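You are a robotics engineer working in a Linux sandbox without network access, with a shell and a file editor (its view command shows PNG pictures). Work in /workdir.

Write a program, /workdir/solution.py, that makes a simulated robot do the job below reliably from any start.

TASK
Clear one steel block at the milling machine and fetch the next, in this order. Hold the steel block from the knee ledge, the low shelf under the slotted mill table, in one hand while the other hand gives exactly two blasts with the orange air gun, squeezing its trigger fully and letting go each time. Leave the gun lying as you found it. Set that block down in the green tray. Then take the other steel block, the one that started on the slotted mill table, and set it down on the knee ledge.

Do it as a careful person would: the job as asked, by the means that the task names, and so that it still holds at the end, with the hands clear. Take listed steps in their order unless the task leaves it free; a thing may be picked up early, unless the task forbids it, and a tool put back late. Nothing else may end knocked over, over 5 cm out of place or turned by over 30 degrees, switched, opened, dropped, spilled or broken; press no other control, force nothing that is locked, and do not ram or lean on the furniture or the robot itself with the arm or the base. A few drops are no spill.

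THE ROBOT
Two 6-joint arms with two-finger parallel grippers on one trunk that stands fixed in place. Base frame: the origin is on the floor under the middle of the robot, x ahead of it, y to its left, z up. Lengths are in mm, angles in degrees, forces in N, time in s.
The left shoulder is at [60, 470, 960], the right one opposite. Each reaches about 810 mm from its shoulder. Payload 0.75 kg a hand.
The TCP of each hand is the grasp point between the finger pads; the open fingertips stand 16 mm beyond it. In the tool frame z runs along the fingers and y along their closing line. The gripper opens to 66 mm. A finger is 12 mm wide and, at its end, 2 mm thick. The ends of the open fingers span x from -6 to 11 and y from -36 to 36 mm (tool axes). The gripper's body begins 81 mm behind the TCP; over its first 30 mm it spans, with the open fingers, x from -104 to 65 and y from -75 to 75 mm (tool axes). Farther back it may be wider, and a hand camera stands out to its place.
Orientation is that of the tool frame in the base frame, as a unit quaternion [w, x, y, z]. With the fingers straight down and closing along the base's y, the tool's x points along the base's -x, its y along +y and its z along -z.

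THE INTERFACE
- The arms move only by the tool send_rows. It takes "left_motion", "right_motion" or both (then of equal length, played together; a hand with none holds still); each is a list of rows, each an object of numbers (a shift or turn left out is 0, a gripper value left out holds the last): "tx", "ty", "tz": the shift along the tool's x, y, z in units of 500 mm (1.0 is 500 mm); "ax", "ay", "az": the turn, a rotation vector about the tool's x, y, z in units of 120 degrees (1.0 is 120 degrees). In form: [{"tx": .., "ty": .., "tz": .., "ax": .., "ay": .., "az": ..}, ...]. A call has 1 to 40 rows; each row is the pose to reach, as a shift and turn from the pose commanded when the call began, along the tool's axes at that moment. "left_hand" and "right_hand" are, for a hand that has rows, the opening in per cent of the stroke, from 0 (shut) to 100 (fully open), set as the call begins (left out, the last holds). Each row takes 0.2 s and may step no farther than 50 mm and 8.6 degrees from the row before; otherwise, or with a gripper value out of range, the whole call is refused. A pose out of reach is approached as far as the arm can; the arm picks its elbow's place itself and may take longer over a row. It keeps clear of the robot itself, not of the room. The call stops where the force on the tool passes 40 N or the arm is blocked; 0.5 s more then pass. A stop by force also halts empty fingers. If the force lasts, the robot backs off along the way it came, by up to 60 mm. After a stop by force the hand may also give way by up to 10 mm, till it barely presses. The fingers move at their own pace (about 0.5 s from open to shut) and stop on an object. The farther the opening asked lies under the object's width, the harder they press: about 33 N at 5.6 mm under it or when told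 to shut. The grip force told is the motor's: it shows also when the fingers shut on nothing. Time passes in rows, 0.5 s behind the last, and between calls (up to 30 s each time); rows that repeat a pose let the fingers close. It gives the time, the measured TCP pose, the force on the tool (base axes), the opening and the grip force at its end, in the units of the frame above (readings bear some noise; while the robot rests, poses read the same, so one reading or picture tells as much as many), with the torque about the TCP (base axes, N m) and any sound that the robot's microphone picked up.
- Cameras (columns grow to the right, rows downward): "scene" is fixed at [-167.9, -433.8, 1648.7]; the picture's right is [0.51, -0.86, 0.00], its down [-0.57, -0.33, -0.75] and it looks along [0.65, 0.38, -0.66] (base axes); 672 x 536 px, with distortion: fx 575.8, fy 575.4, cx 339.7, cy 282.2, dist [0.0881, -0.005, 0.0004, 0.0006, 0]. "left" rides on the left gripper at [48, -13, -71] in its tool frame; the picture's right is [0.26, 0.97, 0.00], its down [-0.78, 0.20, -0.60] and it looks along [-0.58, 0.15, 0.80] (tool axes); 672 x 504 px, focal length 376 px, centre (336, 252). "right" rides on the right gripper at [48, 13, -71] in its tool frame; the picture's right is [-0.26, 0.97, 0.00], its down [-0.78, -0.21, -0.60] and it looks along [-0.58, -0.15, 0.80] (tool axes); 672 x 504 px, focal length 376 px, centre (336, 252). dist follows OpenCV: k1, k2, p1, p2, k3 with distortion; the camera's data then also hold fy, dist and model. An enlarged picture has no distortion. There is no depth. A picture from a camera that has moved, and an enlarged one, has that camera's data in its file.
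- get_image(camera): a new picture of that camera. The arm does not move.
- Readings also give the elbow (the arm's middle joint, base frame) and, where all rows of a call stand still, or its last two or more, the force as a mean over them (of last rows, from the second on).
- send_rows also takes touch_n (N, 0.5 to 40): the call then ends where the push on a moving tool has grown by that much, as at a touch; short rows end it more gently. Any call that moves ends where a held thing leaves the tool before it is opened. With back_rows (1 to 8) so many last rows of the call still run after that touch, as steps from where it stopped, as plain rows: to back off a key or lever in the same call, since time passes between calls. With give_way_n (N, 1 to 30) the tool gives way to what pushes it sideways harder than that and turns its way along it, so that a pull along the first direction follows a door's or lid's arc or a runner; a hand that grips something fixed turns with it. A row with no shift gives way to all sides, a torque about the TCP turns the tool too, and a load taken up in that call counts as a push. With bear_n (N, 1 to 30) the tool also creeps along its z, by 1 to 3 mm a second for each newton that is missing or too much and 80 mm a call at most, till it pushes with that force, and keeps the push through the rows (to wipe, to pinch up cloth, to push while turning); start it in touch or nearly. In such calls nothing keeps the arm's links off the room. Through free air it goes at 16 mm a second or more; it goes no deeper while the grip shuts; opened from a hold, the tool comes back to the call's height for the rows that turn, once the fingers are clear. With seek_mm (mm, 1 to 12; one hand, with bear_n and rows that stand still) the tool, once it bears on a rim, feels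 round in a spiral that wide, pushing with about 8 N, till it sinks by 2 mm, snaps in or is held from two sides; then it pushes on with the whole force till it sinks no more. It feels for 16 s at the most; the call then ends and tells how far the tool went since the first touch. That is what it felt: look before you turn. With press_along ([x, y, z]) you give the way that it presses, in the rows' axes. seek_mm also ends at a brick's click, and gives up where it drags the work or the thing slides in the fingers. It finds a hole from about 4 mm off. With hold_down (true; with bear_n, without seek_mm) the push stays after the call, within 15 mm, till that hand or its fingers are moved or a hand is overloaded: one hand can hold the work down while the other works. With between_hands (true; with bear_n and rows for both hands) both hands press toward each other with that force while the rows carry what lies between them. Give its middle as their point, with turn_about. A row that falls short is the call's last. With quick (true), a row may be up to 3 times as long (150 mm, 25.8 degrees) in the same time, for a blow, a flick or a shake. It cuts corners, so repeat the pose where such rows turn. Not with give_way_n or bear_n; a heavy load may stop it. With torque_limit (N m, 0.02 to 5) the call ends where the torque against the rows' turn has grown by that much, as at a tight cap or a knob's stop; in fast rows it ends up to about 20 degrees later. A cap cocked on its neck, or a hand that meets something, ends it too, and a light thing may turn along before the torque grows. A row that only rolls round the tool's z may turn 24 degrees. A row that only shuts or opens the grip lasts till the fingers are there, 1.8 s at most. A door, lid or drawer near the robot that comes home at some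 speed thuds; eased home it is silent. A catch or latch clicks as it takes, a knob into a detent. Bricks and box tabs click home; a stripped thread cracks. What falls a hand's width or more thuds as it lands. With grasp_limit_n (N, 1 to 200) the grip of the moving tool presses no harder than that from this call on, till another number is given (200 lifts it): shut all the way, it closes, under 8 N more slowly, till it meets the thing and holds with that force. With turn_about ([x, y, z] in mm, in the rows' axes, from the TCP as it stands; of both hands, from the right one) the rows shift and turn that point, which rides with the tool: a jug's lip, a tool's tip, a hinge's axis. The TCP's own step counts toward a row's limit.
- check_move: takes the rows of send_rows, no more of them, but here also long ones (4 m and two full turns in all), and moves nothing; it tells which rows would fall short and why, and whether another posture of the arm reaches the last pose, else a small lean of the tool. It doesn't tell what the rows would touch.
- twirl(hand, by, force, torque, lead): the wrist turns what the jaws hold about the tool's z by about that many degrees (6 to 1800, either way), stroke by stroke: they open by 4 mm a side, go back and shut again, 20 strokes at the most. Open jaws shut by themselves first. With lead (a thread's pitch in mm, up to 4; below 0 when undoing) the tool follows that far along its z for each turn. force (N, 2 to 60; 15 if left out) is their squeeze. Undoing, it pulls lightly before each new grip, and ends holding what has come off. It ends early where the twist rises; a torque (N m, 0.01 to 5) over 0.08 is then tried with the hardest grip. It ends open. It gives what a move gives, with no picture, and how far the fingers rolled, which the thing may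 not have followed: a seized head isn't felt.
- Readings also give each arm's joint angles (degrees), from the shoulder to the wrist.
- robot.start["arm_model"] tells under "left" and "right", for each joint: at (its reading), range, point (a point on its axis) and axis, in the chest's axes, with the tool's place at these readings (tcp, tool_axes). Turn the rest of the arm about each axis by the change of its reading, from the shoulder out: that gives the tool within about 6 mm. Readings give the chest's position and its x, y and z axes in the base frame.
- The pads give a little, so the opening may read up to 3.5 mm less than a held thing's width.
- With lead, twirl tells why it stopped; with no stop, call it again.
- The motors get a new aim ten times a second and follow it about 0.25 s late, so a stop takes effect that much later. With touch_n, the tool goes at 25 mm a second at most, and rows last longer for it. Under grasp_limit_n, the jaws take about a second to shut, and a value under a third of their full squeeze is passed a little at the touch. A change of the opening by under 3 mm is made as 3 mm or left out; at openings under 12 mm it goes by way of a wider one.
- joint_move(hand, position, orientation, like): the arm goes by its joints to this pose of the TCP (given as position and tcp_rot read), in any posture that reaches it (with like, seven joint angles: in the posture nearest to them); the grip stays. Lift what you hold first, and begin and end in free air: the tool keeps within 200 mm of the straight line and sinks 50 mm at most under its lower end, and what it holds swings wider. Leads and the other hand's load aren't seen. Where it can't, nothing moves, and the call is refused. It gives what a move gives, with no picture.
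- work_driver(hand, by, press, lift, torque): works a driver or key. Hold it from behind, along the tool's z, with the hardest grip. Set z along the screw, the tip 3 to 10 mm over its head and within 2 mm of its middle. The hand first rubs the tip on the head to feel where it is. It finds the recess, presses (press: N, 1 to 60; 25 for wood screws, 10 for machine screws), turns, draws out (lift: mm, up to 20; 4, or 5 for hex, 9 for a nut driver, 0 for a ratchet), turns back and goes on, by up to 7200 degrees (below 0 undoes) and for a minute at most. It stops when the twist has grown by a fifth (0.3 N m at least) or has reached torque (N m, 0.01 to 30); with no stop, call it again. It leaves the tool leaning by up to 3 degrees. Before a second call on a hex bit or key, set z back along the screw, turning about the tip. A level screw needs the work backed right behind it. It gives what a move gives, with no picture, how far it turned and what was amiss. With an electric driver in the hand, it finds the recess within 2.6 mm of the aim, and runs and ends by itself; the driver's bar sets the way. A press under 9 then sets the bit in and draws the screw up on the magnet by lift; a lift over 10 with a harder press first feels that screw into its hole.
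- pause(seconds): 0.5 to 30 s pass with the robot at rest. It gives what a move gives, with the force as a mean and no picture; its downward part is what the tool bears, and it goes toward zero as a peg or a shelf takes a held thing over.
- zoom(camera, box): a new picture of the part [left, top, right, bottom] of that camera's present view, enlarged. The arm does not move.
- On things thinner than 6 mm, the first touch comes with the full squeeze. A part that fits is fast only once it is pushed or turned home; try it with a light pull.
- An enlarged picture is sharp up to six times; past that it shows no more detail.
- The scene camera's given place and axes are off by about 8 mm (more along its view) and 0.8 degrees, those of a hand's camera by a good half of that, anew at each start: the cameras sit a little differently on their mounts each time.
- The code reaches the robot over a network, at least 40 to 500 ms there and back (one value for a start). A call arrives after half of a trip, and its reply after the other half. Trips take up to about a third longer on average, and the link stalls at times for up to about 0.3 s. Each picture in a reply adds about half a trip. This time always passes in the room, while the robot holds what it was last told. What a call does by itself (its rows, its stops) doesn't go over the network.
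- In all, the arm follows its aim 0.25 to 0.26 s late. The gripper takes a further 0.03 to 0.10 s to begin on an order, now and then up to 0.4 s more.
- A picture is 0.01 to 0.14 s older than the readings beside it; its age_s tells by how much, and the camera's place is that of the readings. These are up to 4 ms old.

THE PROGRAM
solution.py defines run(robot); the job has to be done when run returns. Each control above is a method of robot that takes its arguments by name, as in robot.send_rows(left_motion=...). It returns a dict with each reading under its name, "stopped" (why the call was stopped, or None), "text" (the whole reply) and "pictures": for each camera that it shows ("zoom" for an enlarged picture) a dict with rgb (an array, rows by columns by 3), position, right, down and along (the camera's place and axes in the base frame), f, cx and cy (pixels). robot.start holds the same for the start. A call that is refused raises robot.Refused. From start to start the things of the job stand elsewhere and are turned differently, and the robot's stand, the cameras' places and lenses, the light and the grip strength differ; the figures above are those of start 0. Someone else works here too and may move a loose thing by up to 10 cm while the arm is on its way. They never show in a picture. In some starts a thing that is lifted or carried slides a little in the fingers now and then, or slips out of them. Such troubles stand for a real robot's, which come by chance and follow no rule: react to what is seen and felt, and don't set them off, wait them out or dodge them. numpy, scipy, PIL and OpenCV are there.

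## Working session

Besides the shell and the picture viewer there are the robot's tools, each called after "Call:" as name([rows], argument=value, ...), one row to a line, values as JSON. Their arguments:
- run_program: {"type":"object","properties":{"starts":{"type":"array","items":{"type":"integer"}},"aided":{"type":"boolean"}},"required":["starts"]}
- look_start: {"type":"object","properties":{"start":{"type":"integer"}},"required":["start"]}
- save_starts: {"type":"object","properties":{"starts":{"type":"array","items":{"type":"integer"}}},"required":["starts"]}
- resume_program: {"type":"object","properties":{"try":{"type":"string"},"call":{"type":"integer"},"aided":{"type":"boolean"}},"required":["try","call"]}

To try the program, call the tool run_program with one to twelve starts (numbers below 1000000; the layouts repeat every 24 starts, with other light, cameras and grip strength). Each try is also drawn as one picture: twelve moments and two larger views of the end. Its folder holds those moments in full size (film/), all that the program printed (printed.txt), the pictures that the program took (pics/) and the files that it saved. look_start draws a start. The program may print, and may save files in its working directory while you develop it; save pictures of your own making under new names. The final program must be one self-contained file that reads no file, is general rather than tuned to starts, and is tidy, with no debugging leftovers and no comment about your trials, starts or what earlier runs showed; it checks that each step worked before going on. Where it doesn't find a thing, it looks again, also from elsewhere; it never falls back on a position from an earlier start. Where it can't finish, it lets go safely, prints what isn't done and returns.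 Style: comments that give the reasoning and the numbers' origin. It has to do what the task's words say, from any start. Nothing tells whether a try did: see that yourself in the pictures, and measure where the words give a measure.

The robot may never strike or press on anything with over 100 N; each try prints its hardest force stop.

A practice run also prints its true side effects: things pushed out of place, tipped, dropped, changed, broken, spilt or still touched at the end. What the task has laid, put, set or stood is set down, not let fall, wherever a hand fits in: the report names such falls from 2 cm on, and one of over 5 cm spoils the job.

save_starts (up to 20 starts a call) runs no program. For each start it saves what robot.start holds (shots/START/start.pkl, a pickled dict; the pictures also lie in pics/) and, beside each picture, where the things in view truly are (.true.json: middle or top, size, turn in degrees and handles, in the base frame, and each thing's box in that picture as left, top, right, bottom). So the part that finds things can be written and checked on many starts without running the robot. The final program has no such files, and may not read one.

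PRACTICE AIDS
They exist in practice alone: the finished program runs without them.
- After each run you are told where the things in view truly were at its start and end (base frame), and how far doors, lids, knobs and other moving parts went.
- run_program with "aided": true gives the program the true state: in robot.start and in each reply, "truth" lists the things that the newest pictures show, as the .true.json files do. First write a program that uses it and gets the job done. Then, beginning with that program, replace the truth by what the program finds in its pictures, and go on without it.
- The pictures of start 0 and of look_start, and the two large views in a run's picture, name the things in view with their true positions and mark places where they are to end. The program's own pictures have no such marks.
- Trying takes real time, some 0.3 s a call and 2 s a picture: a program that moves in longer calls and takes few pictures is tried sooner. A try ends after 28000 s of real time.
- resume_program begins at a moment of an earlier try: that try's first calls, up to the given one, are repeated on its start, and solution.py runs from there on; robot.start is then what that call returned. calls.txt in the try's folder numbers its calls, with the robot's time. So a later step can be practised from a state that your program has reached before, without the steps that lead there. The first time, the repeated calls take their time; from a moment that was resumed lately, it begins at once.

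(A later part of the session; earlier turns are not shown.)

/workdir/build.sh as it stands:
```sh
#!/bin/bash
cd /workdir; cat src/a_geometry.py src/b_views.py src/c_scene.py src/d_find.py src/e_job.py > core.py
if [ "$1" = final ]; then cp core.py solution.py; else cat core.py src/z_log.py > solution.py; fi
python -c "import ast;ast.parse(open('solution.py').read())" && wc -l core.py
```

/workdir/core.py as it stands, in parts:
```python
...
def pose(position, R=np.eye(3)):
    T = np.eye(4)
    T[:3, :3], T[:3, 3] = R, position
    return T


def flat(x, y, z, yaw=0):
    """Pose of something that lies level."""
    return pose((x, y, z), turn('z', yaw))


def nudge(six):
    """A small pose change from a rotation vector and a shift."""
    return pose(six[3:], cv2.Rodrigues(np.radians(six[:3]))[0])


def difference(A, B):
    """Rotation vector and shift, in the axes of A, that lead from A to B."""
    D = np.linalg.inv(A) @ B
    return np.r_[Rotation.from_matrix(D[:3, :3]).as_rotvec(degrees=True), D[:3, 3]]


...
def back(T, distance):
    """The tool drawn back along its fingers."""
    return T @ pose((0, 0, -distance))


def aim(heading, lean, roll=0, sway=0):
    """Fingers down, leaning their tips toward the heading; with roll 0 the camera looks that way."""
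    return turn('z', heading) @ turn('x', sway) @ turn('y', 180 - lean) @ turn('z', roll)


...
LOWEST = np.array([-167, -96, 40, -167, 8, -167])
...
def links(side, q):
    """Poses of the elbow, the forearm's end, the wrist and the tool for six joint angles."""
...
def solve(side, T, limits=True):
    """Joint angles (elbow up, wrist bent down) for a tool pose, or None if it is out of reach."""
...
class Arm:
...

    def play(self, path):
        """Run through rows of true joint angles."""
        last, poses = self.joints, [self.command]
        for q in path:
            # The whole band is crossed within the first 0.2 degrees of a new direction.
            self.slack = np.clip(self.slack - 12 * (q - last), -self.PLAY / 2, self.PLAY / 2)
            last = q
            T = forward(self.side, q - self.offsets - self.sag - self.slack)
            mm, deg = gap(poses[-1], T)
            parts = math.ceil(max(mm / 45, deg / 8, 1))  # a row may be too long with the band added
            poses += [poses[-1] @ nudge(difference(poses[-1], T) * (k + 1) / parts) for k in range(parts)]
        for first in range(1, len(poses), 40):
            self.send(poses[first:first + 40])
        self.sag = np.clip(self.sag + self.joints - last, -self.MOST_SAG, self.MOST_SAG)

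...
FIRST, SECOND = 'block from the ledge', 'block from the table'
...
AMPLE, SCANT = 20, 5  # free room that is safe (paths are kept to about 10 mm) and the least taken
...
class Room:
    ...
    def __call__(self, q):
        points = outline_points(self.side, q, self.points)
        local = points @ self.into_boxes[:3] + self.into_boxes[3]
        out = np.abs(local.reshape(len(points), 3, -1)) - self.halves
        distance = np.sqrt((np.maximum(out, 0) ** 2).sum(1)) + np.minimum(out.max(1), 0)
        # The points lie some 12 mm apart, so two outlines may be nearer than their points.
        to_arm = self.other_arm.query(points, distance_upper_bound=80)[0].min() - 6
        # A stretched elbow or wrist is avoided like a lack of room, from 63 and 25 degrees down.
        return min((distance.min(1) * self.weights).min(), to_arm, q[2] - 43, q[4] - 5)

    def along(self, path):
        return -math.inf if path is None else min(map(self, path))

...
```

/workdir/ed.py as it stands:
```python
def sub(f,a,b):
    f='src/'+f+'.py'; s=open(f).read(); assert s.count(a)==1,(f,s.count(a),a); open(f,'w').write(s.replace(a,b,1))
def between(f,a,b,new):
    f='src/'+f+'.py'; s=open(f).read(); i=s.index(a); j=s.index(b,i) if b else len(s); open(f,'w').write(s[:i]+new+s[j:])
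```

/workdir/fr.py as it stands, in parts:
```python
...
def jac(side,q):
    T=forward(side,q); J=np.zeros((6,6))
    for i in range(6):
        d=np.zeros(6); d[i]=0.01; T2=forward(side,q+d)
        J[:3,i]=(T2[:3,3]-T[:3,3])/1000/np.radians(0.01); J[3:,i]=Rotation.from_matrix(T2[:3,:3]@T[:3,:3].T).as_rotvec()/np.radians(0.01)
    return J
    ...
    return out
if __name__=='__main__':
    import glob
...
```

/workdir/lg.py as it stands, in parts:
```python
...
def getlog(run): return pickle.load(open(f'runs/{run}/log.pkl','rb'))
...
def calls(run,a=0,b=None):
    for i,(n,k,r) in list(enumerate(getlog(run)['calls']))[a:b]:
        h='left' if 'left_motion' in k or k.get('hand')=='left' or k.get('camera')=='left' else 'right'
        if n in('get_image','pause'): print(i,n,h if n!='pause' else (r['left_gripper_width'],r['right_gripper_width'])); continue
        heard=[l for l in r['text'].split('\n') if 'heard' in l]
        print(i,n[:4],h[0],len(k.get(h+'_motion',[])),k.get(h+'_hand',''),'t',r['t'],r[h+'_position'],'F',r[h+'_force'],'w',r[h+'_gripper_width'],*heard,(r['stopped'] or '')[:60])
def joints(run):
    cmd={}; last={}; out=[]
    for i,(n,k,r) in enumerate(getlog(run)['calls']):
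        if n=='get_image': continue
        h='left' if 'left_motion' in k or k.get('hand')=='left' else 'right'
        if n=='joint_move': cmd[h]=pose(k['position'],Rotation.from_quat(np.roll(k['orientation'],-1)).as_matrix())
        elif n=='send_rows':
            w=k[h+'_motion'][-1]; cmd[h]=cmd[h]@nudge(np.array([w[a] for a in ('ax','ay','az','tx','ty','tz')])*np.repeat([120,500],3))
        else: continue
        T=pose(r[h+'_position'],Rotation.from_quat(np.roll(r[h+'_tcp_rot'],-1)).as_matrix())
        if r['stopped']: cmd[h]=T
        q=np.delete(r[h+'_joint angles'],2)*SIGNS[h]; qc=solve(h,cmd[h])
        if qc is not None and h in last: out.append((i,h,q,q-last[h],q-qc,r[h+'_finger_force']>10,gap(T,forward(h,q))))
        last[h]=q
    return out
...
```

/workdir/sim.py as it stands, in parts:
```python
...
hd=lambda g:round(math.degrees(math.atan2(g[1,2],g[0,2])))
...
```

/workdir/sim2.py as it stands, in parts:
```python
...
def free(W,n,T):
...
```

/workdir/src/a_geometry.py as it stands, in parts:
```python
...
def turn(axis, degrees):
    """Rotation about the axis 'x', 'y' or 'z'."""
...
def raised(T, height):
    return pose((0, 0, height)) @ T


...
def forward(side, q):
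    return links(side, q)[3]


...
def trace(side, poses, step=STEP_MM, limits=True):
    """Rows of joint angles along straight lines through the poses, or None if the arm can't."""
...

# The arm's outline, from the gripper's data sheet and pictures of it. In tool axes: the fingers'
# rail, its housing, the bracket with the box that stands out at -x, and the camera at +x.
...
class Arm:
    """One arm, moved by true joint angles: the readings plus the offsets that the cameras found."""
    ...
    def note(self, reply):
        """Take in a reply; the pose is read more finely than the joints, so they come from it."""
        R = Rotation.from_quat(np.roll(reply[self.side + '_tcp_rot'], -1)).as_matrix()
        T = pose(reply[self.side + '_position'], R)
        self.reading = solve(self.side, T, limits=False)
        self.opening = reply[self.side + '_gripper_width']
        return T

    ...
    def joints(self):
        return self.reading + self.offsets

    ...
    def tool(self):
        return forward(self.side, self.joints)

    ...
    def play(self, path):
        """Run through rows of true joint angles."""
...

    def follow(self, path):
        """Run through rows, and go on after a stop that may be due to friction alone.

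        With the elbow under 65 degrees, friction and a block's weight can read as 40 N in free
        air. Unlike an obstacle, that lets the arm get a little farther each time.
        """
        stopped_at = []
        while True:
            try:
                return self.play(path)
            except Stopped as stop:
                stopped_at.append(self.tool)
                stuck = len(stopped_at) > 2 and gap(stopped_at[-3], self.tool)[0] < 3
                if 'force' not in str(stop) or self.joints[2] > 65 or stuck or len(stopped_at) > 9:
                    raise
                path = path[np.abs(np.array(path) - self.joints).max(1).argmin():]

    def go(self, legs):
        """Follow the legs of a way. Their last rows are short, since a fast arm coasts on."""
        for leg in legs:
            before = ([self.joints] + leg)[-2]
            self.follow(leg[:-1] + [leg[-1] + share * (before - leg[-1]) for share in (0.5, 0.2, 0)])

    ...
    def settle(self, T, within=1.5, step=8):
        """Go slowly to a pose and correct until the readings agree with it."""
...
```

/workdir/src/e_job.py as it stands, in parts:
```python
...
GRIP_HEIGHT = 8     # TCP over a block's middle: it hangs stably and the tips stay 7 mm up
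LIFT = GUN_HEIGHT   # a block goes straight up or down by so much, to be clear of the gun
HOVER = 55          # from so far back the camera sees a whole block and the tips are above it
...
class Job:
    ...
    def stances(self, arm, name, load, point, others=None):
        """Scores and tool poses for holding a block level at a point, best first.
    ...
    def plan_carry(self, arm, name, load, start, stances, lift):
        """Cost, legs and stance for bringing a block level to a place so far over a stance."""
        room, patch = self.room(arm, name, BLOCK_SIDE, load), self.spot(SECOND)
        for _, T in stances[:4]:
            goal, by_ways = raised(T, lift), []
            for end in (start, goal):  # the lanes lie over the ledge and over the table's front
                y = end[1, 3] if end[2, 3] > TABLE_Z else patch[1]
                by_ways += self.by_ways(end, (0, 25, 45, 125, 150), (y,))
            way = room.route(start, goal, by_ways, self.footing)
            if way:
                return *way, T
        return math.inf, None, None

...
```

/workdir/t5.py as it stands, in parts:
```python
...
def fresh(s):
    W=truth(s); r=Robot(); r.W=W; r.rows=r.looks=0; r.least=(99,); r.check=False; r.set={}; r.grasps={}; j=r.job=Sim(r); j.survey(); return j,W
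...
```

```bash
cd /workdir && ./build.sh && cat > fr2.py <<'E'
from fr import *
import glob
def wj(side,q):
    J=np.zeros((3,3)); w=lambda q:links(side,q)[2][:3,3]
    for i in range(3):
        d=np.zeros(6); d[i]=0.01; J[:,i]=(w(q+d)-w(q))/1000/np.radians(0.01)
    return J
rows=[]
for run in ['011_start103','011_start108','011_start102','011_start119']:
    last={}
    for i,(n,k,r) in enumerate(getlog(run)['calls']):
        if n!='send_rows': continue
        h='left' if 'left_motion' in k else 'right'
        T=pose(r[h+'_position'],Rotation.from_quat(np.roll(r[h+'_tcp_rot'],-1)).as_matrix()); q=solve(h,T,False)
        F=np.array(r[h+'_force'],float); F[2]+=4.6*(r[h+'_finger_force']>10 and r[h+'_gripper_width']>40)
        if h in last and not r['stopped'] and len(k[h+'_motion'])<13: rows.append((run,h,q,q-last[h],F,i))
        last[h]=q
for run in ['011_start103','011_start108']:
    for r in rows:
        if r[0]==run and r[1]=='left' and (np.abs(r[3][:3])>0.5).sum()>=2 and r[5]>32:
            print(r[5],r[2].round().astype(int),r[3][:3].round(1),'F',round(np.linalg.norm(r[4])),'tcp',(jac('left',r[2])[:3].T@r[4])[:3].round(1),'wrist',(wj('left',r[2]).T@r[4]).round(1))
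E
python fr2.py
```

```text
1233 core.py
34 [-66  26  82  27  57 114] [-1.2  1.1 -0.2] F 20 tcp [2.  1.5 6. ] wrist [ 0.4 -2.2  2.4]
36 [-62  13 101  28  50 115] [  4.5 -12.6  19.4] F 20 tcp [-1.8  0.3 -5.4] wrist [-0.3  3.7 -2. ]
37 [-72  58  55  40  72  73] [-10.4  45.1 -46. ] F 30 tcp [4.7 2.2 6.8] wrist [ 1.1 -2.5  2.1]
39 [-71  60  53  41  72  73] [ 0.7  2.  -1.9] F 28 tcp [2.4 1.5 6. ] wrist [-1.1 -2.9  1.6]
40 [-69  64  52  41  68  74] [ 2.7  4.  -1.5] F 28 tcp [2.7 1.5 5.7] wrist [-0.6 -2.6  1.5]
72 [-64  49  77  50  35  95] [ 1.1 -2.8  0.9] F 21 tcp [-2.7  3.3 -2.4] wrist [-0.9  5.1 -0.5]
73 [-64  49  78  50  34  95] [ 0.5 -0.5  1. ] F 29 tcp [-3.1  1.8 -5.3] wrist [-0.7  4.9 -2.1]
95 [-65  47  77  48  36  97] [-0.8 -1.3 -0.9] F 18 tcp [2.4 1.  4.6] wrist [ 0.8 -1.4  2.2]
106 [-65  43  78  43  38 103] [-0.  -3.2 -0.6] F 11 tcp [1.2 6.5 4.4] wrist [0.8 5.2 3.1]
107 [-66  31  63  30  61 123] [ -0.6 -12.5 -15.3] F 10 tcp [-0.3  6.   3.9] wrist [-0.3  5.1  3. ]
108 [-43  22  75  18  48 146] [22.3 -8.9 12.1] F 25 tcp [-1.8 -0.7 -6.3] wrist [-0.5  3.7 -2. ]
109 [-40  29  69  16  46 149] [ 3.2  7.5 -6.1] F 25 tcp [0.  0.7 5.9] wrist [-0.8 -3.4  1.8]
122 [-41  22  78  19  43 146] [-1.3 -8.8  5.5] F 23 tcp [-0.7  0.7 -5.1] wrist [ 0.2  4.3 -1.5]
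126 [-12 -20  97  -1 103 -16] [ 1.5 -2.   0.9] F 16 tcp [-0.2  0.3 -4.2] wrist [-0.2  3.  -1.4]
35 [-68  35 102  58  41  62] [-1.7 13.7 14.2] F 6 tcp [-0.3 -2.9 -2.4] wrist [ 0.  -2.2 -1.7]
37 [-67  37 101  60  40  62] [ 1.3  1.8 -0.8] F 11 tcp [ 0.8 -1.2  2.2] wrist [-0.3 -2.4  1. ]
38 [-64  43  97  63  37  60] [ 3.1  5.7 -3.4] F 16 tcp [ 1.2 -0.7  3.6] wrist [-0.3 -2.5  1.8]
41 [-64  41  98  60  38  64] [-0.  -2.1  0.7] F 21 tcp [-0.9  3.  -3. ] wrist [ 0.7  4.9 -1.2]
44 [-59  37 104  74  23  69] [ 4.8 -3.   6. ] F 20 tcp [-2.2  2.7 -3.3] wrist [-0.7  4.2 -1.8]
71 [-64  12  98  30  49 110] [ -4.  -17.5  -5.4] F 9 tcp [0.2 4.2 2.5] wrist [0.3 3.9 2.2]
73 [-67  42  88  51  48  68] [ -2.7  30.1 -10.3] F 16 tcp [ 2.7 -0.   4. ] wrist [ 0.8 -2.2  1.8]
75 [-66  43  88  53  46  68] [1.  1.5 0. ] F 7 tcp [-0.8 -3.6 -2.6] wrist [-0.5 -2.9 -1.9]
76 [-63  48  86  55  42  67] [ 2.8  4.7 -2.4] F 17 tcp [ 1.5 -1.1  3.3] wrist [-0.1 -3.   1.4]
82 [-64  39  91  53  45  70] [-0.8 -6.5  5.7] F 22 tcp [-1.7  2.5 -3.7] wrist [ 0.4  4.9 -1.2]
88 [-68  20  86  31  62  96] [-4.  -4.2 -0.3] F 8 tcp [-0.4  3.6  1.5] wrist [-0.1  3.9  1.8]
```

```bash
cd /workdir && cat > m_.py <<'E'
from ed import *
between('a_geometry',"    def follow(self, path):","    def go(self, legs):",'''    def follow(self, path):
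        """Run through rows; after a stop that friction alone may have caused, go on in stairs."""
        try:
            self.play(path)
        except Stopped as stop:
            if 'force' not in str(stop) or self.joints[2] > 90:
                raise
            nearest = np.abs(np.array(path) - self.joints).max(1).argmin()
            self.play(stairs([self.joints] + path[nearest:]))

''')
sub('a_geometry',"# The arm's outline, from",'''def stairs(path):
    """The same way in steps of a degree, in which shoulder and elbow never turn against each other.

    When they do, their friction (4 and 2 N m) adds up in the force reading: with the elbow near
    straight that alone makes the 40 N that stop a move. The steps' corners lie above the way.
    """
    rows = []
    for start, end in zip(path, path[1:]):
        if np.prod((end - start)[1:3]) >= 0 or end[2] > 90:
            rows += [(start + end) / 2, end]
            continue
        steps = np.linspace(start, end, math.ceil(np.abs(end - start)[1:3].max()) + 1)
        for before, after in zip(steps, steps[1:]):
            corner = (before + after) / 2
            corner[1:3] = np.minimum(before, after)[1:3] - 0.2
            rows += [corner, corner, after, after]  # the joints lag by more than a row
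    return rows


# The arm's outline, from''')
E
python m_.py; sed -n 42,46p runs/011_start103/calls.txt; cat > diag1.py <<'E'

def run(robot):
    arm=Arm.__new__(Arm); arm.robot,arm.side=robot,'left'; arm.offsets,arm.slack=np.zeros(6),np.zeros(6); arm.sag=np.array([0,2.,.5,0,0,0]); arm.load=None
    arm.command=arm.note(robot.start)
    send=arm.send
    def s(p,**k):
        try: r=send(p,**k); print(len(p),r['t'],r['left_position'],r['left_force'],arm.joints.round(1)); return r
        except Stopped as e: print(len(p),str(e)[:40],arm.tool[:3,3].round(),arm.joints.round(1)); raise
    arm.send=s
    T=arm.tool; print(T[:3,3].round())
    arm.settle(raised(T,22),within=4)
    arm.go([trace('left',[arm.tool,pose(T[:3,3]+[5,-5,40],turn('z',-36)@T[:3,:3])])])
    arm.go([trace('left',[arm.tool,raised(arm.tool,200)])])
E
cat src/a_geometry.py diag1.py > solution.py
```

```text
42 131.0 s send_rows
43 132.3 s pause
44 134.1 s send_rows
45 135.7 s send_rows
46 137.4 s send_rows
```

Call:
resume_program(try="011_start103", call=44)

```text
start 103: the program crashed; ended at 138 s after 2 calls; force stops 3, the hardest at 40 N; side effects: block knee is still touched; picture: runs/014_start103/film.png
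truly, at the start (base frame, mm): half-chamfered steel block middle [385.0, -25.0, 746.0], turned -74.0 degrees; orange air gun trigger middle [417.0, -234.0, 738.0], turned to -0.0 degrees (shut 0.0, open 14.0); green tray top [560.0, 106.0, 942.0], turned -91.0 degrees; raw steel block middle [623.0, -333.0, 958.0], turned -55.0 degrees; mill knee ledge top [400.0, -175.0, 728.0], turned -90.0 degrees; left table handwheel middle [558.0, 386.0, 873.0], turned to 0.0 degrees (shut 0.0, open 360.0); quill lock lever middle [593.0, -298.0, 1332.0], turned to 0.0 degrees (shut 0.0, open 80.0); spindle middle [625.0, -170.0, 1168.0], turned to 0.0 degrees (shut 0.0, open 360.0); mains switch middle [458.0, -225.0, 1422.0], turned to 90.0 degrees (shut 0.0, open 90.0); saddle lock lever middle [463.0, -372.0, 805.0], turned to 0.0 degrees (shut 0.0, open 70.0); quill middle [625.0, -170.0, 1292.0], slid to -0.0 (shut 0.0, open 60.0); flat file middle [631.0, -576.0, 947.0], turned -94.0 degrees; mill table middle [599.0, -146.0, 911.0], slid to 0.0 (shut -60.0, open 60.0); air blow gun middle [402.0, -201.0, 739.0], turned -94.0 degrees; green tray middle [560.0, 106.0, 954.0], turned -90.0 degrees; saddle middle [615.0, -175.0, 806.0], slid to 0.0 (shut -20.0, open 40.0)
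truly, at the end (base frame, mm): half-chamfered steel block middle [378.0, -18.0, 748.0], turned -73.0 degrees; orange air gun trigger middle [417.0, -234.0, 738.0], turned to -0.0 degrees (shut 0.0, open 14.0); green tray top [560.0, 106.0, 942.0], turned -91.0 degrees; raw steel block middle [623.0, -333.0, 958.0], turned -55.0 degrees; mill knee ledge top [400.0, -175.0, 728.0], turned -90.0 degrees; cross feed handwheel middle [306.0, -173.0, 645.0], turned to 0.0 degrees (shut 0.0, open 360.0); air blow gun middle [402.0, -201.0, 739.0], turned -94.0 degrees; saddle middle [615.0, -175.0, 806.0], slid to 0.0 (shut -20.0, open 40.0); green tray middle [560.0, 106.0, 954.0], turned -90.0 degrees; mill table middle [599.0, -146.0, 911.0], slid to 0.0 (shut -60.0, open 60.0); flat file middle [631.0, -576.0, 947.0], turned -94.0 degrees; saddle lock lever middle [463.0, -372.0, 805.0], turned to 0.0 degrees (shut 0.0, open 70.0); quill lock lever middle [593.0, -298.0, 1332.0], turned to 0.0 degrees (shut 0.0, open 80.0); mains switch middle [458.0, -225.0, 1422.0], turned to 90.0 degrees (shut 0.0, open 90.0); spindle middle [625.0, -170.0, 1168.0], turned to 0.0 degrees (shut 0.0, open 360.0)
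truly, parts that move: orange air gun trigger turns from 0 (shut) to 14 (open) degrees: -0 at the start, -0 to -0 on the way, -0 at the end; left table handwheel turns from 0 (shut) to 360 (open) degrees: 0 at the start, 0 to 0 on the way, 0 at the end; quill lock lever turns from 0 (shut) to 80 (open) degrees: 0 at the start, 0 to 0 on the way, 0 at the end; spindle turns from 0 (shut) to 360 (open) degrees: 0 at the start, 0 to 0 on the way, 0 at the end; mains switch turns from 0 (shut) to 90 (open) degrees: 90 at the start, 90 to 90 on the way, 90 at the end; saddle lock lever turns from 0 (shut) to 70 (open) degrees: 0 at the start, 0 to 0 on the way, 0 at the end; quill slides from 0 (shut) to 60 (open) mm: -0 at the start, -0 to -0 on the way, -0 at the end; mill table slides from -60 (shut) to 60 (open) mm: 0 at the start, 0 to 0 on the way, 0 at the end
[381. -15. 751.]
3 the left arm stopped in row 3 (left hand [379. -13. 751.] [-68.6  63.1  52.9  40.2  69.2  75.7]
10 the left arm stopped in row 6 (left hand [378. -14. 752.] [-68.6  63.   52.8  39.8  69.2  75.3]
Traceback (most recent call last):
  File "solution.py", line 284, in follow
    self.play(path)
    ~~~~~~~~~^^^^^^
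  File "solution.py", line 278, in play
    self.send(poses[first:first + 40])
    ~~~~~~~~~^^^^^^^^^^^^^^^^^^^^^^^^^
  File "solution.py", line 325, in s
    try: r=send(p,**k); print(len(p),r['t'],r['left_position'],r['left_force'],arm.joints.round(1)); return r
           ~~~~^^^^^^^
  File "solution.py", line 263, in send
    raise Stopped(f"the {self.side} arm {reply['stopped']}")
<run_path>.Stopped: the left arm stopped in row 3 (left hand): the force on the tool passed its limit at 40 N (the readings are from after the stop); the commanded pose is now the measured one

During handling of the above exception, another exception occurred:

Traceback (most recent call last):
  File "solution.py", line 329, in run
    arm.settle(raised(T,22),within=4)
    ~~~~~~~~~~^^^^^^^^^^^^^^^^^^^^^^^
  File "solution.py", line 307, in settle
    self.glide(T, step=step)
    ~~~~~~~~~~^^^^^^^^^^^^^^
  File "solution.py", line 302, in glide
    self.follow(path)
    ~~~~~~~~~~~^^^^^^
  File "solution.py", line 289, in follow
    self.play(stairs([self.joints] + path[nearest:]))
    ~~~~~~~~~^^^^^^^^^^^^^^^^^^^^^^^^^^^^^^^^^^^^^^^^
  File "solution.py", line 278, in play
    self.send(poses[first:first + 40])
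    ~~~~~~~~~^^^^^^^^^^^^^^^^^^^^^^^^^
  File "solution.py", line 325, in s
    try: r=send(p,**k); print(len(p),r['t'],r['left_position'],r['left_force'],arm.joints.round(1)); return r
           ~~~~^^^^^^^
  File "solution.py", line 263, in send
    raise Stopped(f"the {self.side} arm {reply['stopped']}")
<run_path>.Stopped: the left arm stopped in row 6 (left hand): the force on the tool passed its limit at 40 N (the readings are from after the stop); the commanded pose is now the measured one
```

```bash
cd /workdir && cat > diag1.py <<'E'

def run(robot):
    arm=Arm.__new__(Arm); arm.robot,arm.side=robot,'left'; arm.offsets,arm.slack=np.zeros(6),np.zeros(6); arm.sag=np.array([0,2.,.5,0,0,0]); arm.load=None
    arm.command=arm.note(robot.start)
    T=arm.tool; q0=arm.joints; print(T[:3,3].round(),q0.round(1))
    path=trace('left',[T,raised(T,22)],8); print((np.array(path)-q0).round(1)[:,:3].tolist())
    for d2,d3 in ((-1,0),(-2,0),(-3,0),(-4,0),(-5,0),(-6,0),(-6,.5),(-6,1),(-6,1.5),(-4,1.5),(-4,2.5),(-4,3.5),(-7,2.5)):
        try:
            r=arm.send([forward('left',q0+[0,d2,d3,0,0,0])]*2); print(d2,d3,r['left_position'],r['left_force'],(arm.joints-q0).round(1)[:3])
        except Stopped: print(d2,d3,'stop',(arm.joints-q0).round(1)[:3])
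E
cat src/a_geometry.py diag1.py > solution.py
```

```text
(no output)
```

Call:
resume_program(try="011_start103", call=44)

```text
start 103: the program crashed; ended at 140 s after 5 calls; force stops 2, the hardest at 40 N; side effects: block knee is still touched; picture: runs/015_start103/film.png
truly, at the start (base frame, mm): half-chamfered steel block middle [385.0, -25.0, 746.0], turned -74.0 degrees; orange air gun trigger middle [417.0, -234.0, 738.0], turned to -0.0 degrees (shut 0.0, open 14.0); green tray top [560.0, 106.0, 942.0], turned -91.0 degrees; raw steel block middle [623.0, -333.0, 958.0], turned -55.0 degrees; mill knee ledge top [400.0, -175.0, 728.0], turned -90.0 degrees; left table handwheel middle [558.0, 386.0, 873.0], turned to 0.0 degrees (shut 0.0, open 360.0); quill lock lever middle [593.0, -298.0, 1332.0], turned to 0.0 degrees (shut 0.0, open 80.0); spindle middle [625.0, -170.0, 1168.0], turned to 0.0 degrees (shut 0.0, open 360.0); mains switch middle [458.0, -225.0, 1422.0], turned to 90.0 degrees (shut 0.0, open 90.0); saddle lock lever middle [463.0, -372.0, 805.0], turned to 0.0 degrees (shut 0.0, open 70.0); quill middle [625.0, -170.0, 1292.0], slid to -0.0 (shut 0.0, open 60.0); flat file middle [631.0, -576.0, 947.0], turned -94.0 degrees; mill table middle [599.0, -146.0, 911.0], slid to 0.0 (shut -60.0, open 60.0); air blow gun middle [402.0, -201.0, 739.0], turned -94.0 degrees; green tray middle [560.0, 106.0, 954.0], turned -90.0 degrees; saddle middle [615.0, -175.0, 806.0], slid to 0.0 (shut -20.0, open 40.0)
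truly, at the end (base frame, mm): half-chamfered steel block middle [379.0, -20.0, 747.0], turned -74.0 degrees; orange air gun trigger middle [417.0, -234.0, 738.0], turned to -0.0 degrees (shut 0.0, open 14.0); green tray top [560.0, 106.0, 942.0], turned -91.0 degrees; raw steel block middle [623.0, -333.0, 958.0], turned -55.0 degrees; mill knee ledge top [400.0, -175.0, 728.0], turned -90.0 degrees; cross feed handwheel middle [306.0, -173.0, 645.0], turned to 0.0 degrees (shut 0.0, open 360.0); air blow gun middle [402.0, -201.0, 739.0], turned -94.0 degrees; saddle middle [615.0, -175.0, 806.0], slid to 0.0 (shut -20.0, open 40.0); green tray middle [560.0, 106.0, 954.0], turned -90.0 degrees; mill table middle [599.0, -146.0, 911.0], slid to 0.0 (shut -60.0, open 60.0); flat file middle [631.0, -576.0, 947.0], turned -94.0 degrees; saddle lock lever middle [463.0, -372.0, 805.0], turned to 0.0 degrees (shut 0.0, open 70.0); quill lock lever middle [593.0, -298.0, 1332.0], turned to 0.0 degrees (shut 0.0, open 80.0); mains switch middle [458.0, -225.0, 1422.0], turned to 90.0 degrees (shut 0.0, open 90.0); spindle middle [625.0, -170.0, 1168.0], turned to 0.0 degrees (shut 0.0, open 360.0)
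truly, parts that move: orange air gun trigger turns from 0 (shut) to 14 (open) degrees: -0 at the start, -0 to -0 on the way, -0 at the end; left table handwheel turns from 0 (shut) to 360 (open) degrees: 0 at the start, 0 to 0 on the way, 0 at the end; quill lock lever turns from 0 (shut) to 80 (open) degrees: 0 at the start, 0 to 0 on the way, 0 at the end; spindle turns from 0 (shut) to 360 (open) degrees: 0 at the start, 0 to 0 on the way, 0 at the end; mains switch turns from 0 (shut) to 90 (open) degrees: 90 at the start, 90 to 90 on the way, 90 at the end; saddle lock lever turns from 0 (shut) to 70 (open) degrees: 0 at the start, 0 to 0 on the way, 0 at the end; quill slides from 0 (shut) to 60 (open) mm: -0 at the start, -0 to -0 on the way, -0 at the end; mill table slides from -60 (shut) to 60 (open) mm: 0 at the start, 0 to 0 on the way, 0 at the end
[381. -15. 751.] [-68.6  63.5  52.1  40.6  69.1  75.1]
[[0.0, -0.9, 0.3], [0.0, -1.8, 0.6], [0.0, -2.6, 0.8]]
-1 0 [381.0, -15.4, 751.0] [9.5, -28.8, -7.2] [-0.  -0.   0.2]
-2 0 [380.6, -15.3, 751.1] [1.1, 0.1, -10.1] [ 0.  -0.1  0.3]
-3 0 [380.2, -15.2, 752.7] [6.5, -15.0, -15.1] [ 0.  -0.4  0.4]
-4 0 stop [ 0.  -0.4  0.7]
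Traceback (most recent call last):
  File "solution.py", line 327, in run
    r=arm.send([forward('left',q0+[0,d2,d3,0,0,0])]*2); print(d2,d3,r['left_position'],r['left_force'],(arm.joints-q0).round(1)[:3])
  File "solution.py", line 259, in send
    reply = self.robot.send_rows(**{self.side + '_motion': rows}, **more)
Refused: row 1 steps farther than a row can; nothing moved
```

```bash
cd /workdir && python -c "
from lg import *
L=getlog('011_start103')
for i,(n,k,r) in enumerate(L['calls']):
    if n=='send_rows' and 'right_motion' in k and 126<i: print(i,len(k['right_motion']),r['right_position'],round(np.linalg.norm(r['right_force'])),np.round(r['right_joint angles']).astype(int)[[0,1,3,4,5,6]],r['right_gripper_width'],'STOP' if r['stopped'] else '')
"
```

```text
127 1 [293.1, -457.1, 1138.3] 4 [  5 -22  97  -2 104   8] 55.7 
128 35 [517.5, -462.6, 1138.4] 15 [ -9  -1  85  26  66 138] 55.7 
130 39 [593.9, -355.1, 1036.0] 11 [  6  16  82  22  51 -36] 55.7 
131 4 [591.8, -350.3, 1004.3] 7 [  7  16  87  24  45 -39] 55.7 
133 40 [541.6, -379.5, 1146.6] 8 [  4   2  80  18  61 152] 55.7 
134 1 [541.0, -380.1, 1148.5] 8 [  4   2  80  18  61 153] 55.7 
136 3 [556.1, -395.4, 1143.7] 18 [  2   5  77  20  63 150] 55.7 
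138 6 [468.5, -380.8, 1166.4] 13 [  8  -4  79  10  78 160] 55.7 
140 40 [382.2, -449.3, 1071.9] 13 [ 16 -16 107 -20  77 -13] 55.7 
141 20 [346.9, -484.8, 1048.1] 12 [ 19 -21 120 -34  76 -92] 55.7 
142 14 [587.8, -402.5, 1005.2] 24 [ 20  32  61 -34  84 -96] 55.7 
144 2 [594.9, -409.1, 1001.2] 25 [ 18  32  62 -34  82 -96] 55.7 
145 1 [594.2, -412.7, 1003.1] 26 [ 18  31  63 -35  81 -96] 55.7 
146 1 [594.6, -410.1, 1006.2] 19 [ 18  31  62 -34  82 -96] 55.7 
147 1 [594.5, -411.5, 1004.5] 5 [ 18  31  62 -35  82 -95] 55.7 
148 6 [604.6, -428.7, 970.9] 7 [ 16  33  65 -35  77 -95] 55.7 
149 1 [604.8, -428.9, 970.5] 8 [ 16  33  65 -35  76 -95] 41.8 
151 3 [603.9, -427.5, 981.7] 13 [ 16  33  62 -34  79 -97] 41.8 
152 2 [605.1, -429.9, 987.6] 15 [ 16  33  62 -34  79 -97] 41.8 
153 1 [606.5, -429.5, 993.6] 22 [ 16  33  61 -34  79 -97] 41.8 
155 7 [495.8, -431.3, 1029.4] 20 [ 20  10  90 -35  77 -90] 41.8 
156 19 [472.4, -40.6, 1017.7] 19 [  52   30   60  -20   63 -140] 41.8 
157 6 [392.5, -37.8, 1015.5] 24 [  60   21   77  -26   59 -129] 41.8 
158 12 [386.0, -30.0, 784.3] 10 [ 61  40  93 -49  29 -99] 41.8 
159 2 [390.3, -36.0, 772.4] 15 [ 61  41  93 -51  30 -96] 41.8 
160 1 [390.4, -36.3, 769.0] 11 [ 61  42  93 -51  29 -96] 41.8 
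161 1 [391.3, -36.0, 764.1] 14 [ 61  42  92 -52  29 -95] 41.8 
162 1 [390.4, -35.5, 761.4] 3 [ 61  43  92 -52  28 -95] 41.8 
163 1 [391.4, -35.5, 758.3] 15 [ 61  43  92 -54  28 -93] 41.8 
164 1 [393.0, -33.6, 758.0] 11 [ 61  44  92 -55  28 -92] 41.8 
165 1 [393.5, -33.3, 758.0] 13 [ 61  44  92 -55  28 -92] 41.8 
167 1 [393.7, -33.4, 757.5] 6 [ 61  44  92 -55  28 -92] 55.9 
168 7 [366.2, -41.1, 808.1] 17 [ 63  34  99 -52  31 -94] 55.9 
169 1 [365.7, -42.9, 805.6] 7 [ 63  34  99 -52  31 -92] 55.9 
171 13 [325.0, -50.3, 1018.3] 9 [  68   12   89  -32   59 -117] 55.9 
172 40 [316.7, -443.0, 1126.4] 14 [ 10 -18  96  -5 102  -1] 55.9 
173 5 [297.7, -457.3, 1133.0] 9 [  6 -21  97  -4 105   8] 55.9 
```

```bash
cd /workdir && cat > fr3.py <<'E'
from lg import *
import sys
def cmds(run):
    cmd={}
    for i,(n,k,r) in enumerate(getlog(run)['calls']):
        if n in('get_image','pause'): continue
        h='left' if 'left_motion' in k or k.get('hand')=='left' else 'right'
        T=pose(r[h+'_position'],Rotation.from_quat(np.roll(r[h+'_tcp_rot'],-1)).as_matrix())
        if n=='joint_move': cmd[h]=pose(k['position'],Rotation.from_quat(np.roll(k['orientation'],-1)).as_matrix()); continue
        P=[cmd[h]]+[cmd[h]@nudge(np.array([w[a] for a in ('ax','ay','az','tx','ty','tz')])*np.repeat([120,500],3)) for w in k[h+'_motion']]
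        yield i,h,[solve(h,p,False) for p in P],r,solve(h,T,False)
        cmd[h]=T if r['stopped'] else P[-1]
if __name__=='__main__':
  for i,h,Q,r,q in cmds('011_start103'):
    if i in (57,62,67,72,96,101,106): print(i,(r['stopped'] or '')[:17],[x[1:3].round(1).tolist() for x in Q[:7]],'end',q[1:3].round(1))
E
python fr3.py
```

```text
57 stopped in row 4  [[57.6, 64.4], [52.1, 68.4], [49.7, 71.1], [47.4, 73.5], [45.3, 75.5], [44.3, 76.3], [43.7, 76.8]] end [55.3 69.2]
62 stopped in row 4  [[55.3, 69.2], [50.0, 72.6], [47.6, 74.5], [45.4, 76.0], [44.3, 76.6], [43.7, 76.9], [43.3, 77.1]] end [53.1 74. ]
67 stopped in row 4  [[53.1, 74.0], [48.8, 76.4], [47.5, 77.2], [47.0, 77.4], [46.6, 77.6], [46.4, 77.7]] end [52.  76.2]
72  [[52.0, 76.2], [47.8, 77.5], [47.1, 77.6], [46.7, 77.7], [46.4, 77.7]] end [49.2 77.1]
96 stopped in row 5  [[47.2, 76.6], [43.1, 76.3], [40.7, 76.0], [38.6, 75.4], [36.6, 74.4], [34.8, 73.0], [33.2, 71.3]] end [47.  75.8]
101 stopped in row 3  [[47.0, 75.8], [42.3, 79.5], [41.9, 78.0], [41.6, 77.4], [41.4, 77.1]] end [46.7 78.5]
106  [[46.7, 78.5], [42.2, 79.6], [41.5, 78.2], [41.0, 77.7], [40.7, 77.4]] end [43.5 77.9]
```

```bash
cd /workdir && cat > m_.py <<'E'
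from ed import *
between('a_geometry',"def stairs(path):","# The arm's outline, from","")
between('a_geometry',"    def play(self, path):","    def go(self, legs):",'''    def play(self, path, slower=1):
        """Run through rows of true joint angles."""
        last, poses = self.joints, [self.command]
        for q in path:
            step, last = q - last, q
            # The whole band is crossed within the first 0.2 degrees of a new direction.
            self.slack = np.clip(self.slack - 12 * step, -self.PLAY / 2, self.PLAY / 2)
            six = difference(poses[-1], forward(self.side, q - self.offsets - self.sag - self.slack))
            # With the band added, a row may be too long. And where the shoulder lifts against a
            # bending elbow, their friction reads as 30 N or more: above a degree a row, as 40.
            lifting = -step[1] if q[2] < 85 and step[2] > step[1] / 4 else 0
            parts = slower * math.ceil(max(np.linalg.norm(six[3:]) / 45, np.linalg.norm(six[:3]) / 8,
                                           lifting, 1))
            poses += [poses[-1] @ nudge(six * (k + 1) / parts) for k in range(parts)]
        for first in range(1, len(poses), 40):
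            self.send(poses[first:first + 40])
        self.sag = np.clip(self.sag + self.joints - last, -self.MOST_SAG, self.MOST_SAG)

    def follow(self, path):
        """Run through rows; a stop that may be due to friction alone gets one slower try."""
        try:
            self.play(path)
        except Stopped as stop:
            if 'force' not in str(stop) or self.joints[2] > 85:
                raise
            self.play(path[np.abs(np.array(path) - self.joints).max(1).argmin():], slower=3)

''')
sub('c_scene','''        # A stretched elbow or wrist is avoided like a lack of room, from 63 and 25 degrees down.
        return min((distance.min(1) * self.weights).min(), to_arm, q[2] - 43, q[4] - 5)''','''        # A stretched elbow or wrist is avoided like a lack of room, from 63 and 25 degrees down.
        elbow = np.interp(q[2], (LOWEST[2], 55, 63, 103), (SCANT, SCANT + 2, AMPLE, 3 * AMPLE))
        return min((distance.min(1) * self.weights).min(), to_arm, elbow, q[4] - 5)''')
sub('e_job',"for _, T in stances[:4]:","for _, T in stances:")
E
python m_.py && ./build.sh && cat > t10.py <<'E'
from t5 import *
from sim2 import free
def best(j,arm,name,block,offs,opening):
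    room=j.room(arm,name,opening,close=True); b=(-9,)
    for quarter,lean,roll,o in itertools.product(range(4),range(15,70,6),(0,180),offs):
        slant=abs(lean-37) if roll else lean+37
        if slant>82: continue
        g=block@pose((0,0,GRIP_HEIGHT),aim(90*quarter+o,lean,roll))
        q=solve(arm.side,g)
        if q is None or room(q)<=b[0]: continue
        f=room.along(trace(arm.side,[back(g,HOVER+10),g,raised(g,LIFT)]))
        if f>b[0]: b=(f,hd(g),lean,roll)
    return b[0]
def row(a):
    s,x,y=a; j,W=fresh(s); out=[]
    for yaw in (0,20,45,70):
        T=W['M']@flat(x,y,746,yaw)
        if not free(W,FIRST,T): out.append('      -     '); continue
        out.append('%3.0f %3.0f %3.0f '%(best(j,j.left,FIRST,T,(0,),56),best(j,j.left,FIRST,T,(-15,15),66),best(j,j.right,FIRST,T,(0,),56)))
    return f'{s} {x:3} {y:4} | '+'|'.join(out)
if __name__=='__main__':
    from multiprocessing import Pool
    for l in Pool(2).imap(row,[(s,x,y) for s in (0,7) for x in (20,50,85,105) for y in (148,120,80,30,-20)]):
        if any(c.isdigit() for c in l[12:]): print(l,flush=True)
E
OMP_NUM_THREADS=1 python t10.py
```

```text
1229 core.py
0  20  148 |  29  29   8 | 29  29  26 | 28  30  22 | 29  29  19 
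0  50  148 |  25  22  -8 | 22  22  17 | 18  22  21 | 27  24   3 
0  85  148 |  19  16  -9 |  8  18   8 | -9  19  -5 | 19  21  -9 
0  85  120 |  18  12  -9 |  8  16   8 | -9   7   0 | 11  16  -8 
0  85   80 |  18  10  18 |  6  17  12 |      -     | 11  15  -8 
0  85   30 |  -9   8  11 | -9  -9  11 |      -     |  9   9   9 
0 105  148 |   9   2  -9 |      -     |      -     |      -     
0 105  120 |   9   1  -9 |      -     |      -     |      -     
0 105   80 |   2   1   2 |      -     |      -     |      -     
0 105   30 |  -9   2   8 |      -     |      -     |      -     
0 105  -20 |  -9  -9   8 |      -     |      -     |      -     
7  20  148 |  27  27  29 | 26  24  29 | 29  29  28 | 28  29  28 
7  50  148 |  21  22  25 |  8  17  22 | 22  21  15 | 28  22  23 
7  85  148 |  16  16  19 | -6   8   8 |  6  19  -5 | 19  21  14 
7  85  120 |  -9  12  18 | -7  -9   8 |  3   7  -9 | 11   7  11 
7  85   80 |  -9  -9  18 | -8  -9  12 |      -     | -9   2  11 
7  85   30 |  -9  -9  11 | -9  -9  11 |      -     | -9  -9   9 
7 105  148 |   2   2   9 |      -     |      -     |      -     
7 105  120 |  -9   1   9 |      -     |      -     |      -     
7 105   80 |  -9  -9   2 |      -     |      -     |      -     
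7 105   30 |  -9  -9   8 |      -     |      -     |      -     
7 105  -20 |  -9  -9   8 |      -     |      -     |      -     
```

```bash
cd /workdir && python -c "
from fr3 import *
for i,h,Q,r,q in cmds('011_start103'):
    if h=='right' and (10<i<16 or 44<i<128) : print(i,(q-Q[-1]).round(1)[:3].tolist(),end=' | ')
L=getlog('011_start103')['calls']; print(); print(L[43][2]['text'][:900])
"
```

```text
12 [0.1, 2.3, -0.1] | 14 [-0.1, 1.8, -0.0] | 48 [0.0, 0.1, 0.7] | 55 [-0.1, 1.4, -0.1] | 60 [-0.1, 0.7, 0.1] | 65 [0.3, 1.8, -0.3] | 70 [0.1, 1.4, -0.4] | 74 [0.1, 0.5, -0.2] | 75 [0.6, 0.5, 0.7] | 77 [0.6, 0.8, 0.3] | 78 [0.5, 0.8, 0.5] | 80 [0.4, 0.6, 0.8] | 82 [0.5, 0.9, 0.5] | 83 [0.4, 0.9, 0.5] | 85 [0.4, 1.1, 0.3] | 86 [0.4, 1.0, 0.4] | 87 [0.4, 1.1, 0.3] | 88 [0.5, 3.2, -0.1] | 89 [0.3, 3.3, -0.1] | 90 [0.3, 2.9, -0.1] | 92 [0.3, 2.7, -0.1] | 93 [0.5, 2.6, 0.6] | 99 [0.3, 2.1, -0.1] | 104 [0.2, 3.2, 0.4] | 127 [0.3, 2.5, 0.1] | 
t: 134.1
left_position: [380.6, -14.7, 751.3]
left_tcp_rot: [-0.057, 0.933, 0.162, 0.315]
left_force: [-0.6, 0.7, -1.0]
left_wrist_torque: [0.35, -0.12, 0.18]
left_gripper_width: 41.8
left_finger_force: 26.9
left_joint angles: [68.6, 63.6, 0.0, 52.1, -40.6, 69.1, -75.0]
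left_elbow: [168.0, 195.1, 1040.0]
right_position: [296.9, -450.7, 1134.9]
right_tcp_rot: [0.01, -0.001, 1.0, 0.0]
right_force: [1.2, 0.5, 2.4]
right_wrist_torque: [-0.01, 0.22, -0.01]
right_gripper_width: 66.0
right_finger_force: 0.0
right_joint angles: [4.7, -21.9, 0.0, 97.6, -0.1, 103.2, 4.6]
right_elbow: [4.0, -474.9, 1260.9]
left joints allow a turn about the tool's z of: [100.0, -250.0]
chest position: [-0.0, 0.2, 959.9]
chest axes: [[1.0, 0.0, -0.0001], [0.0, 1.0, 0.0], [0.0001, 0.0, 1.0]]
stops so far: 1, the hardest at 40 N
stopped in row 3 (left hand): the force on the tool passed its limit at 40 N (the readings
```

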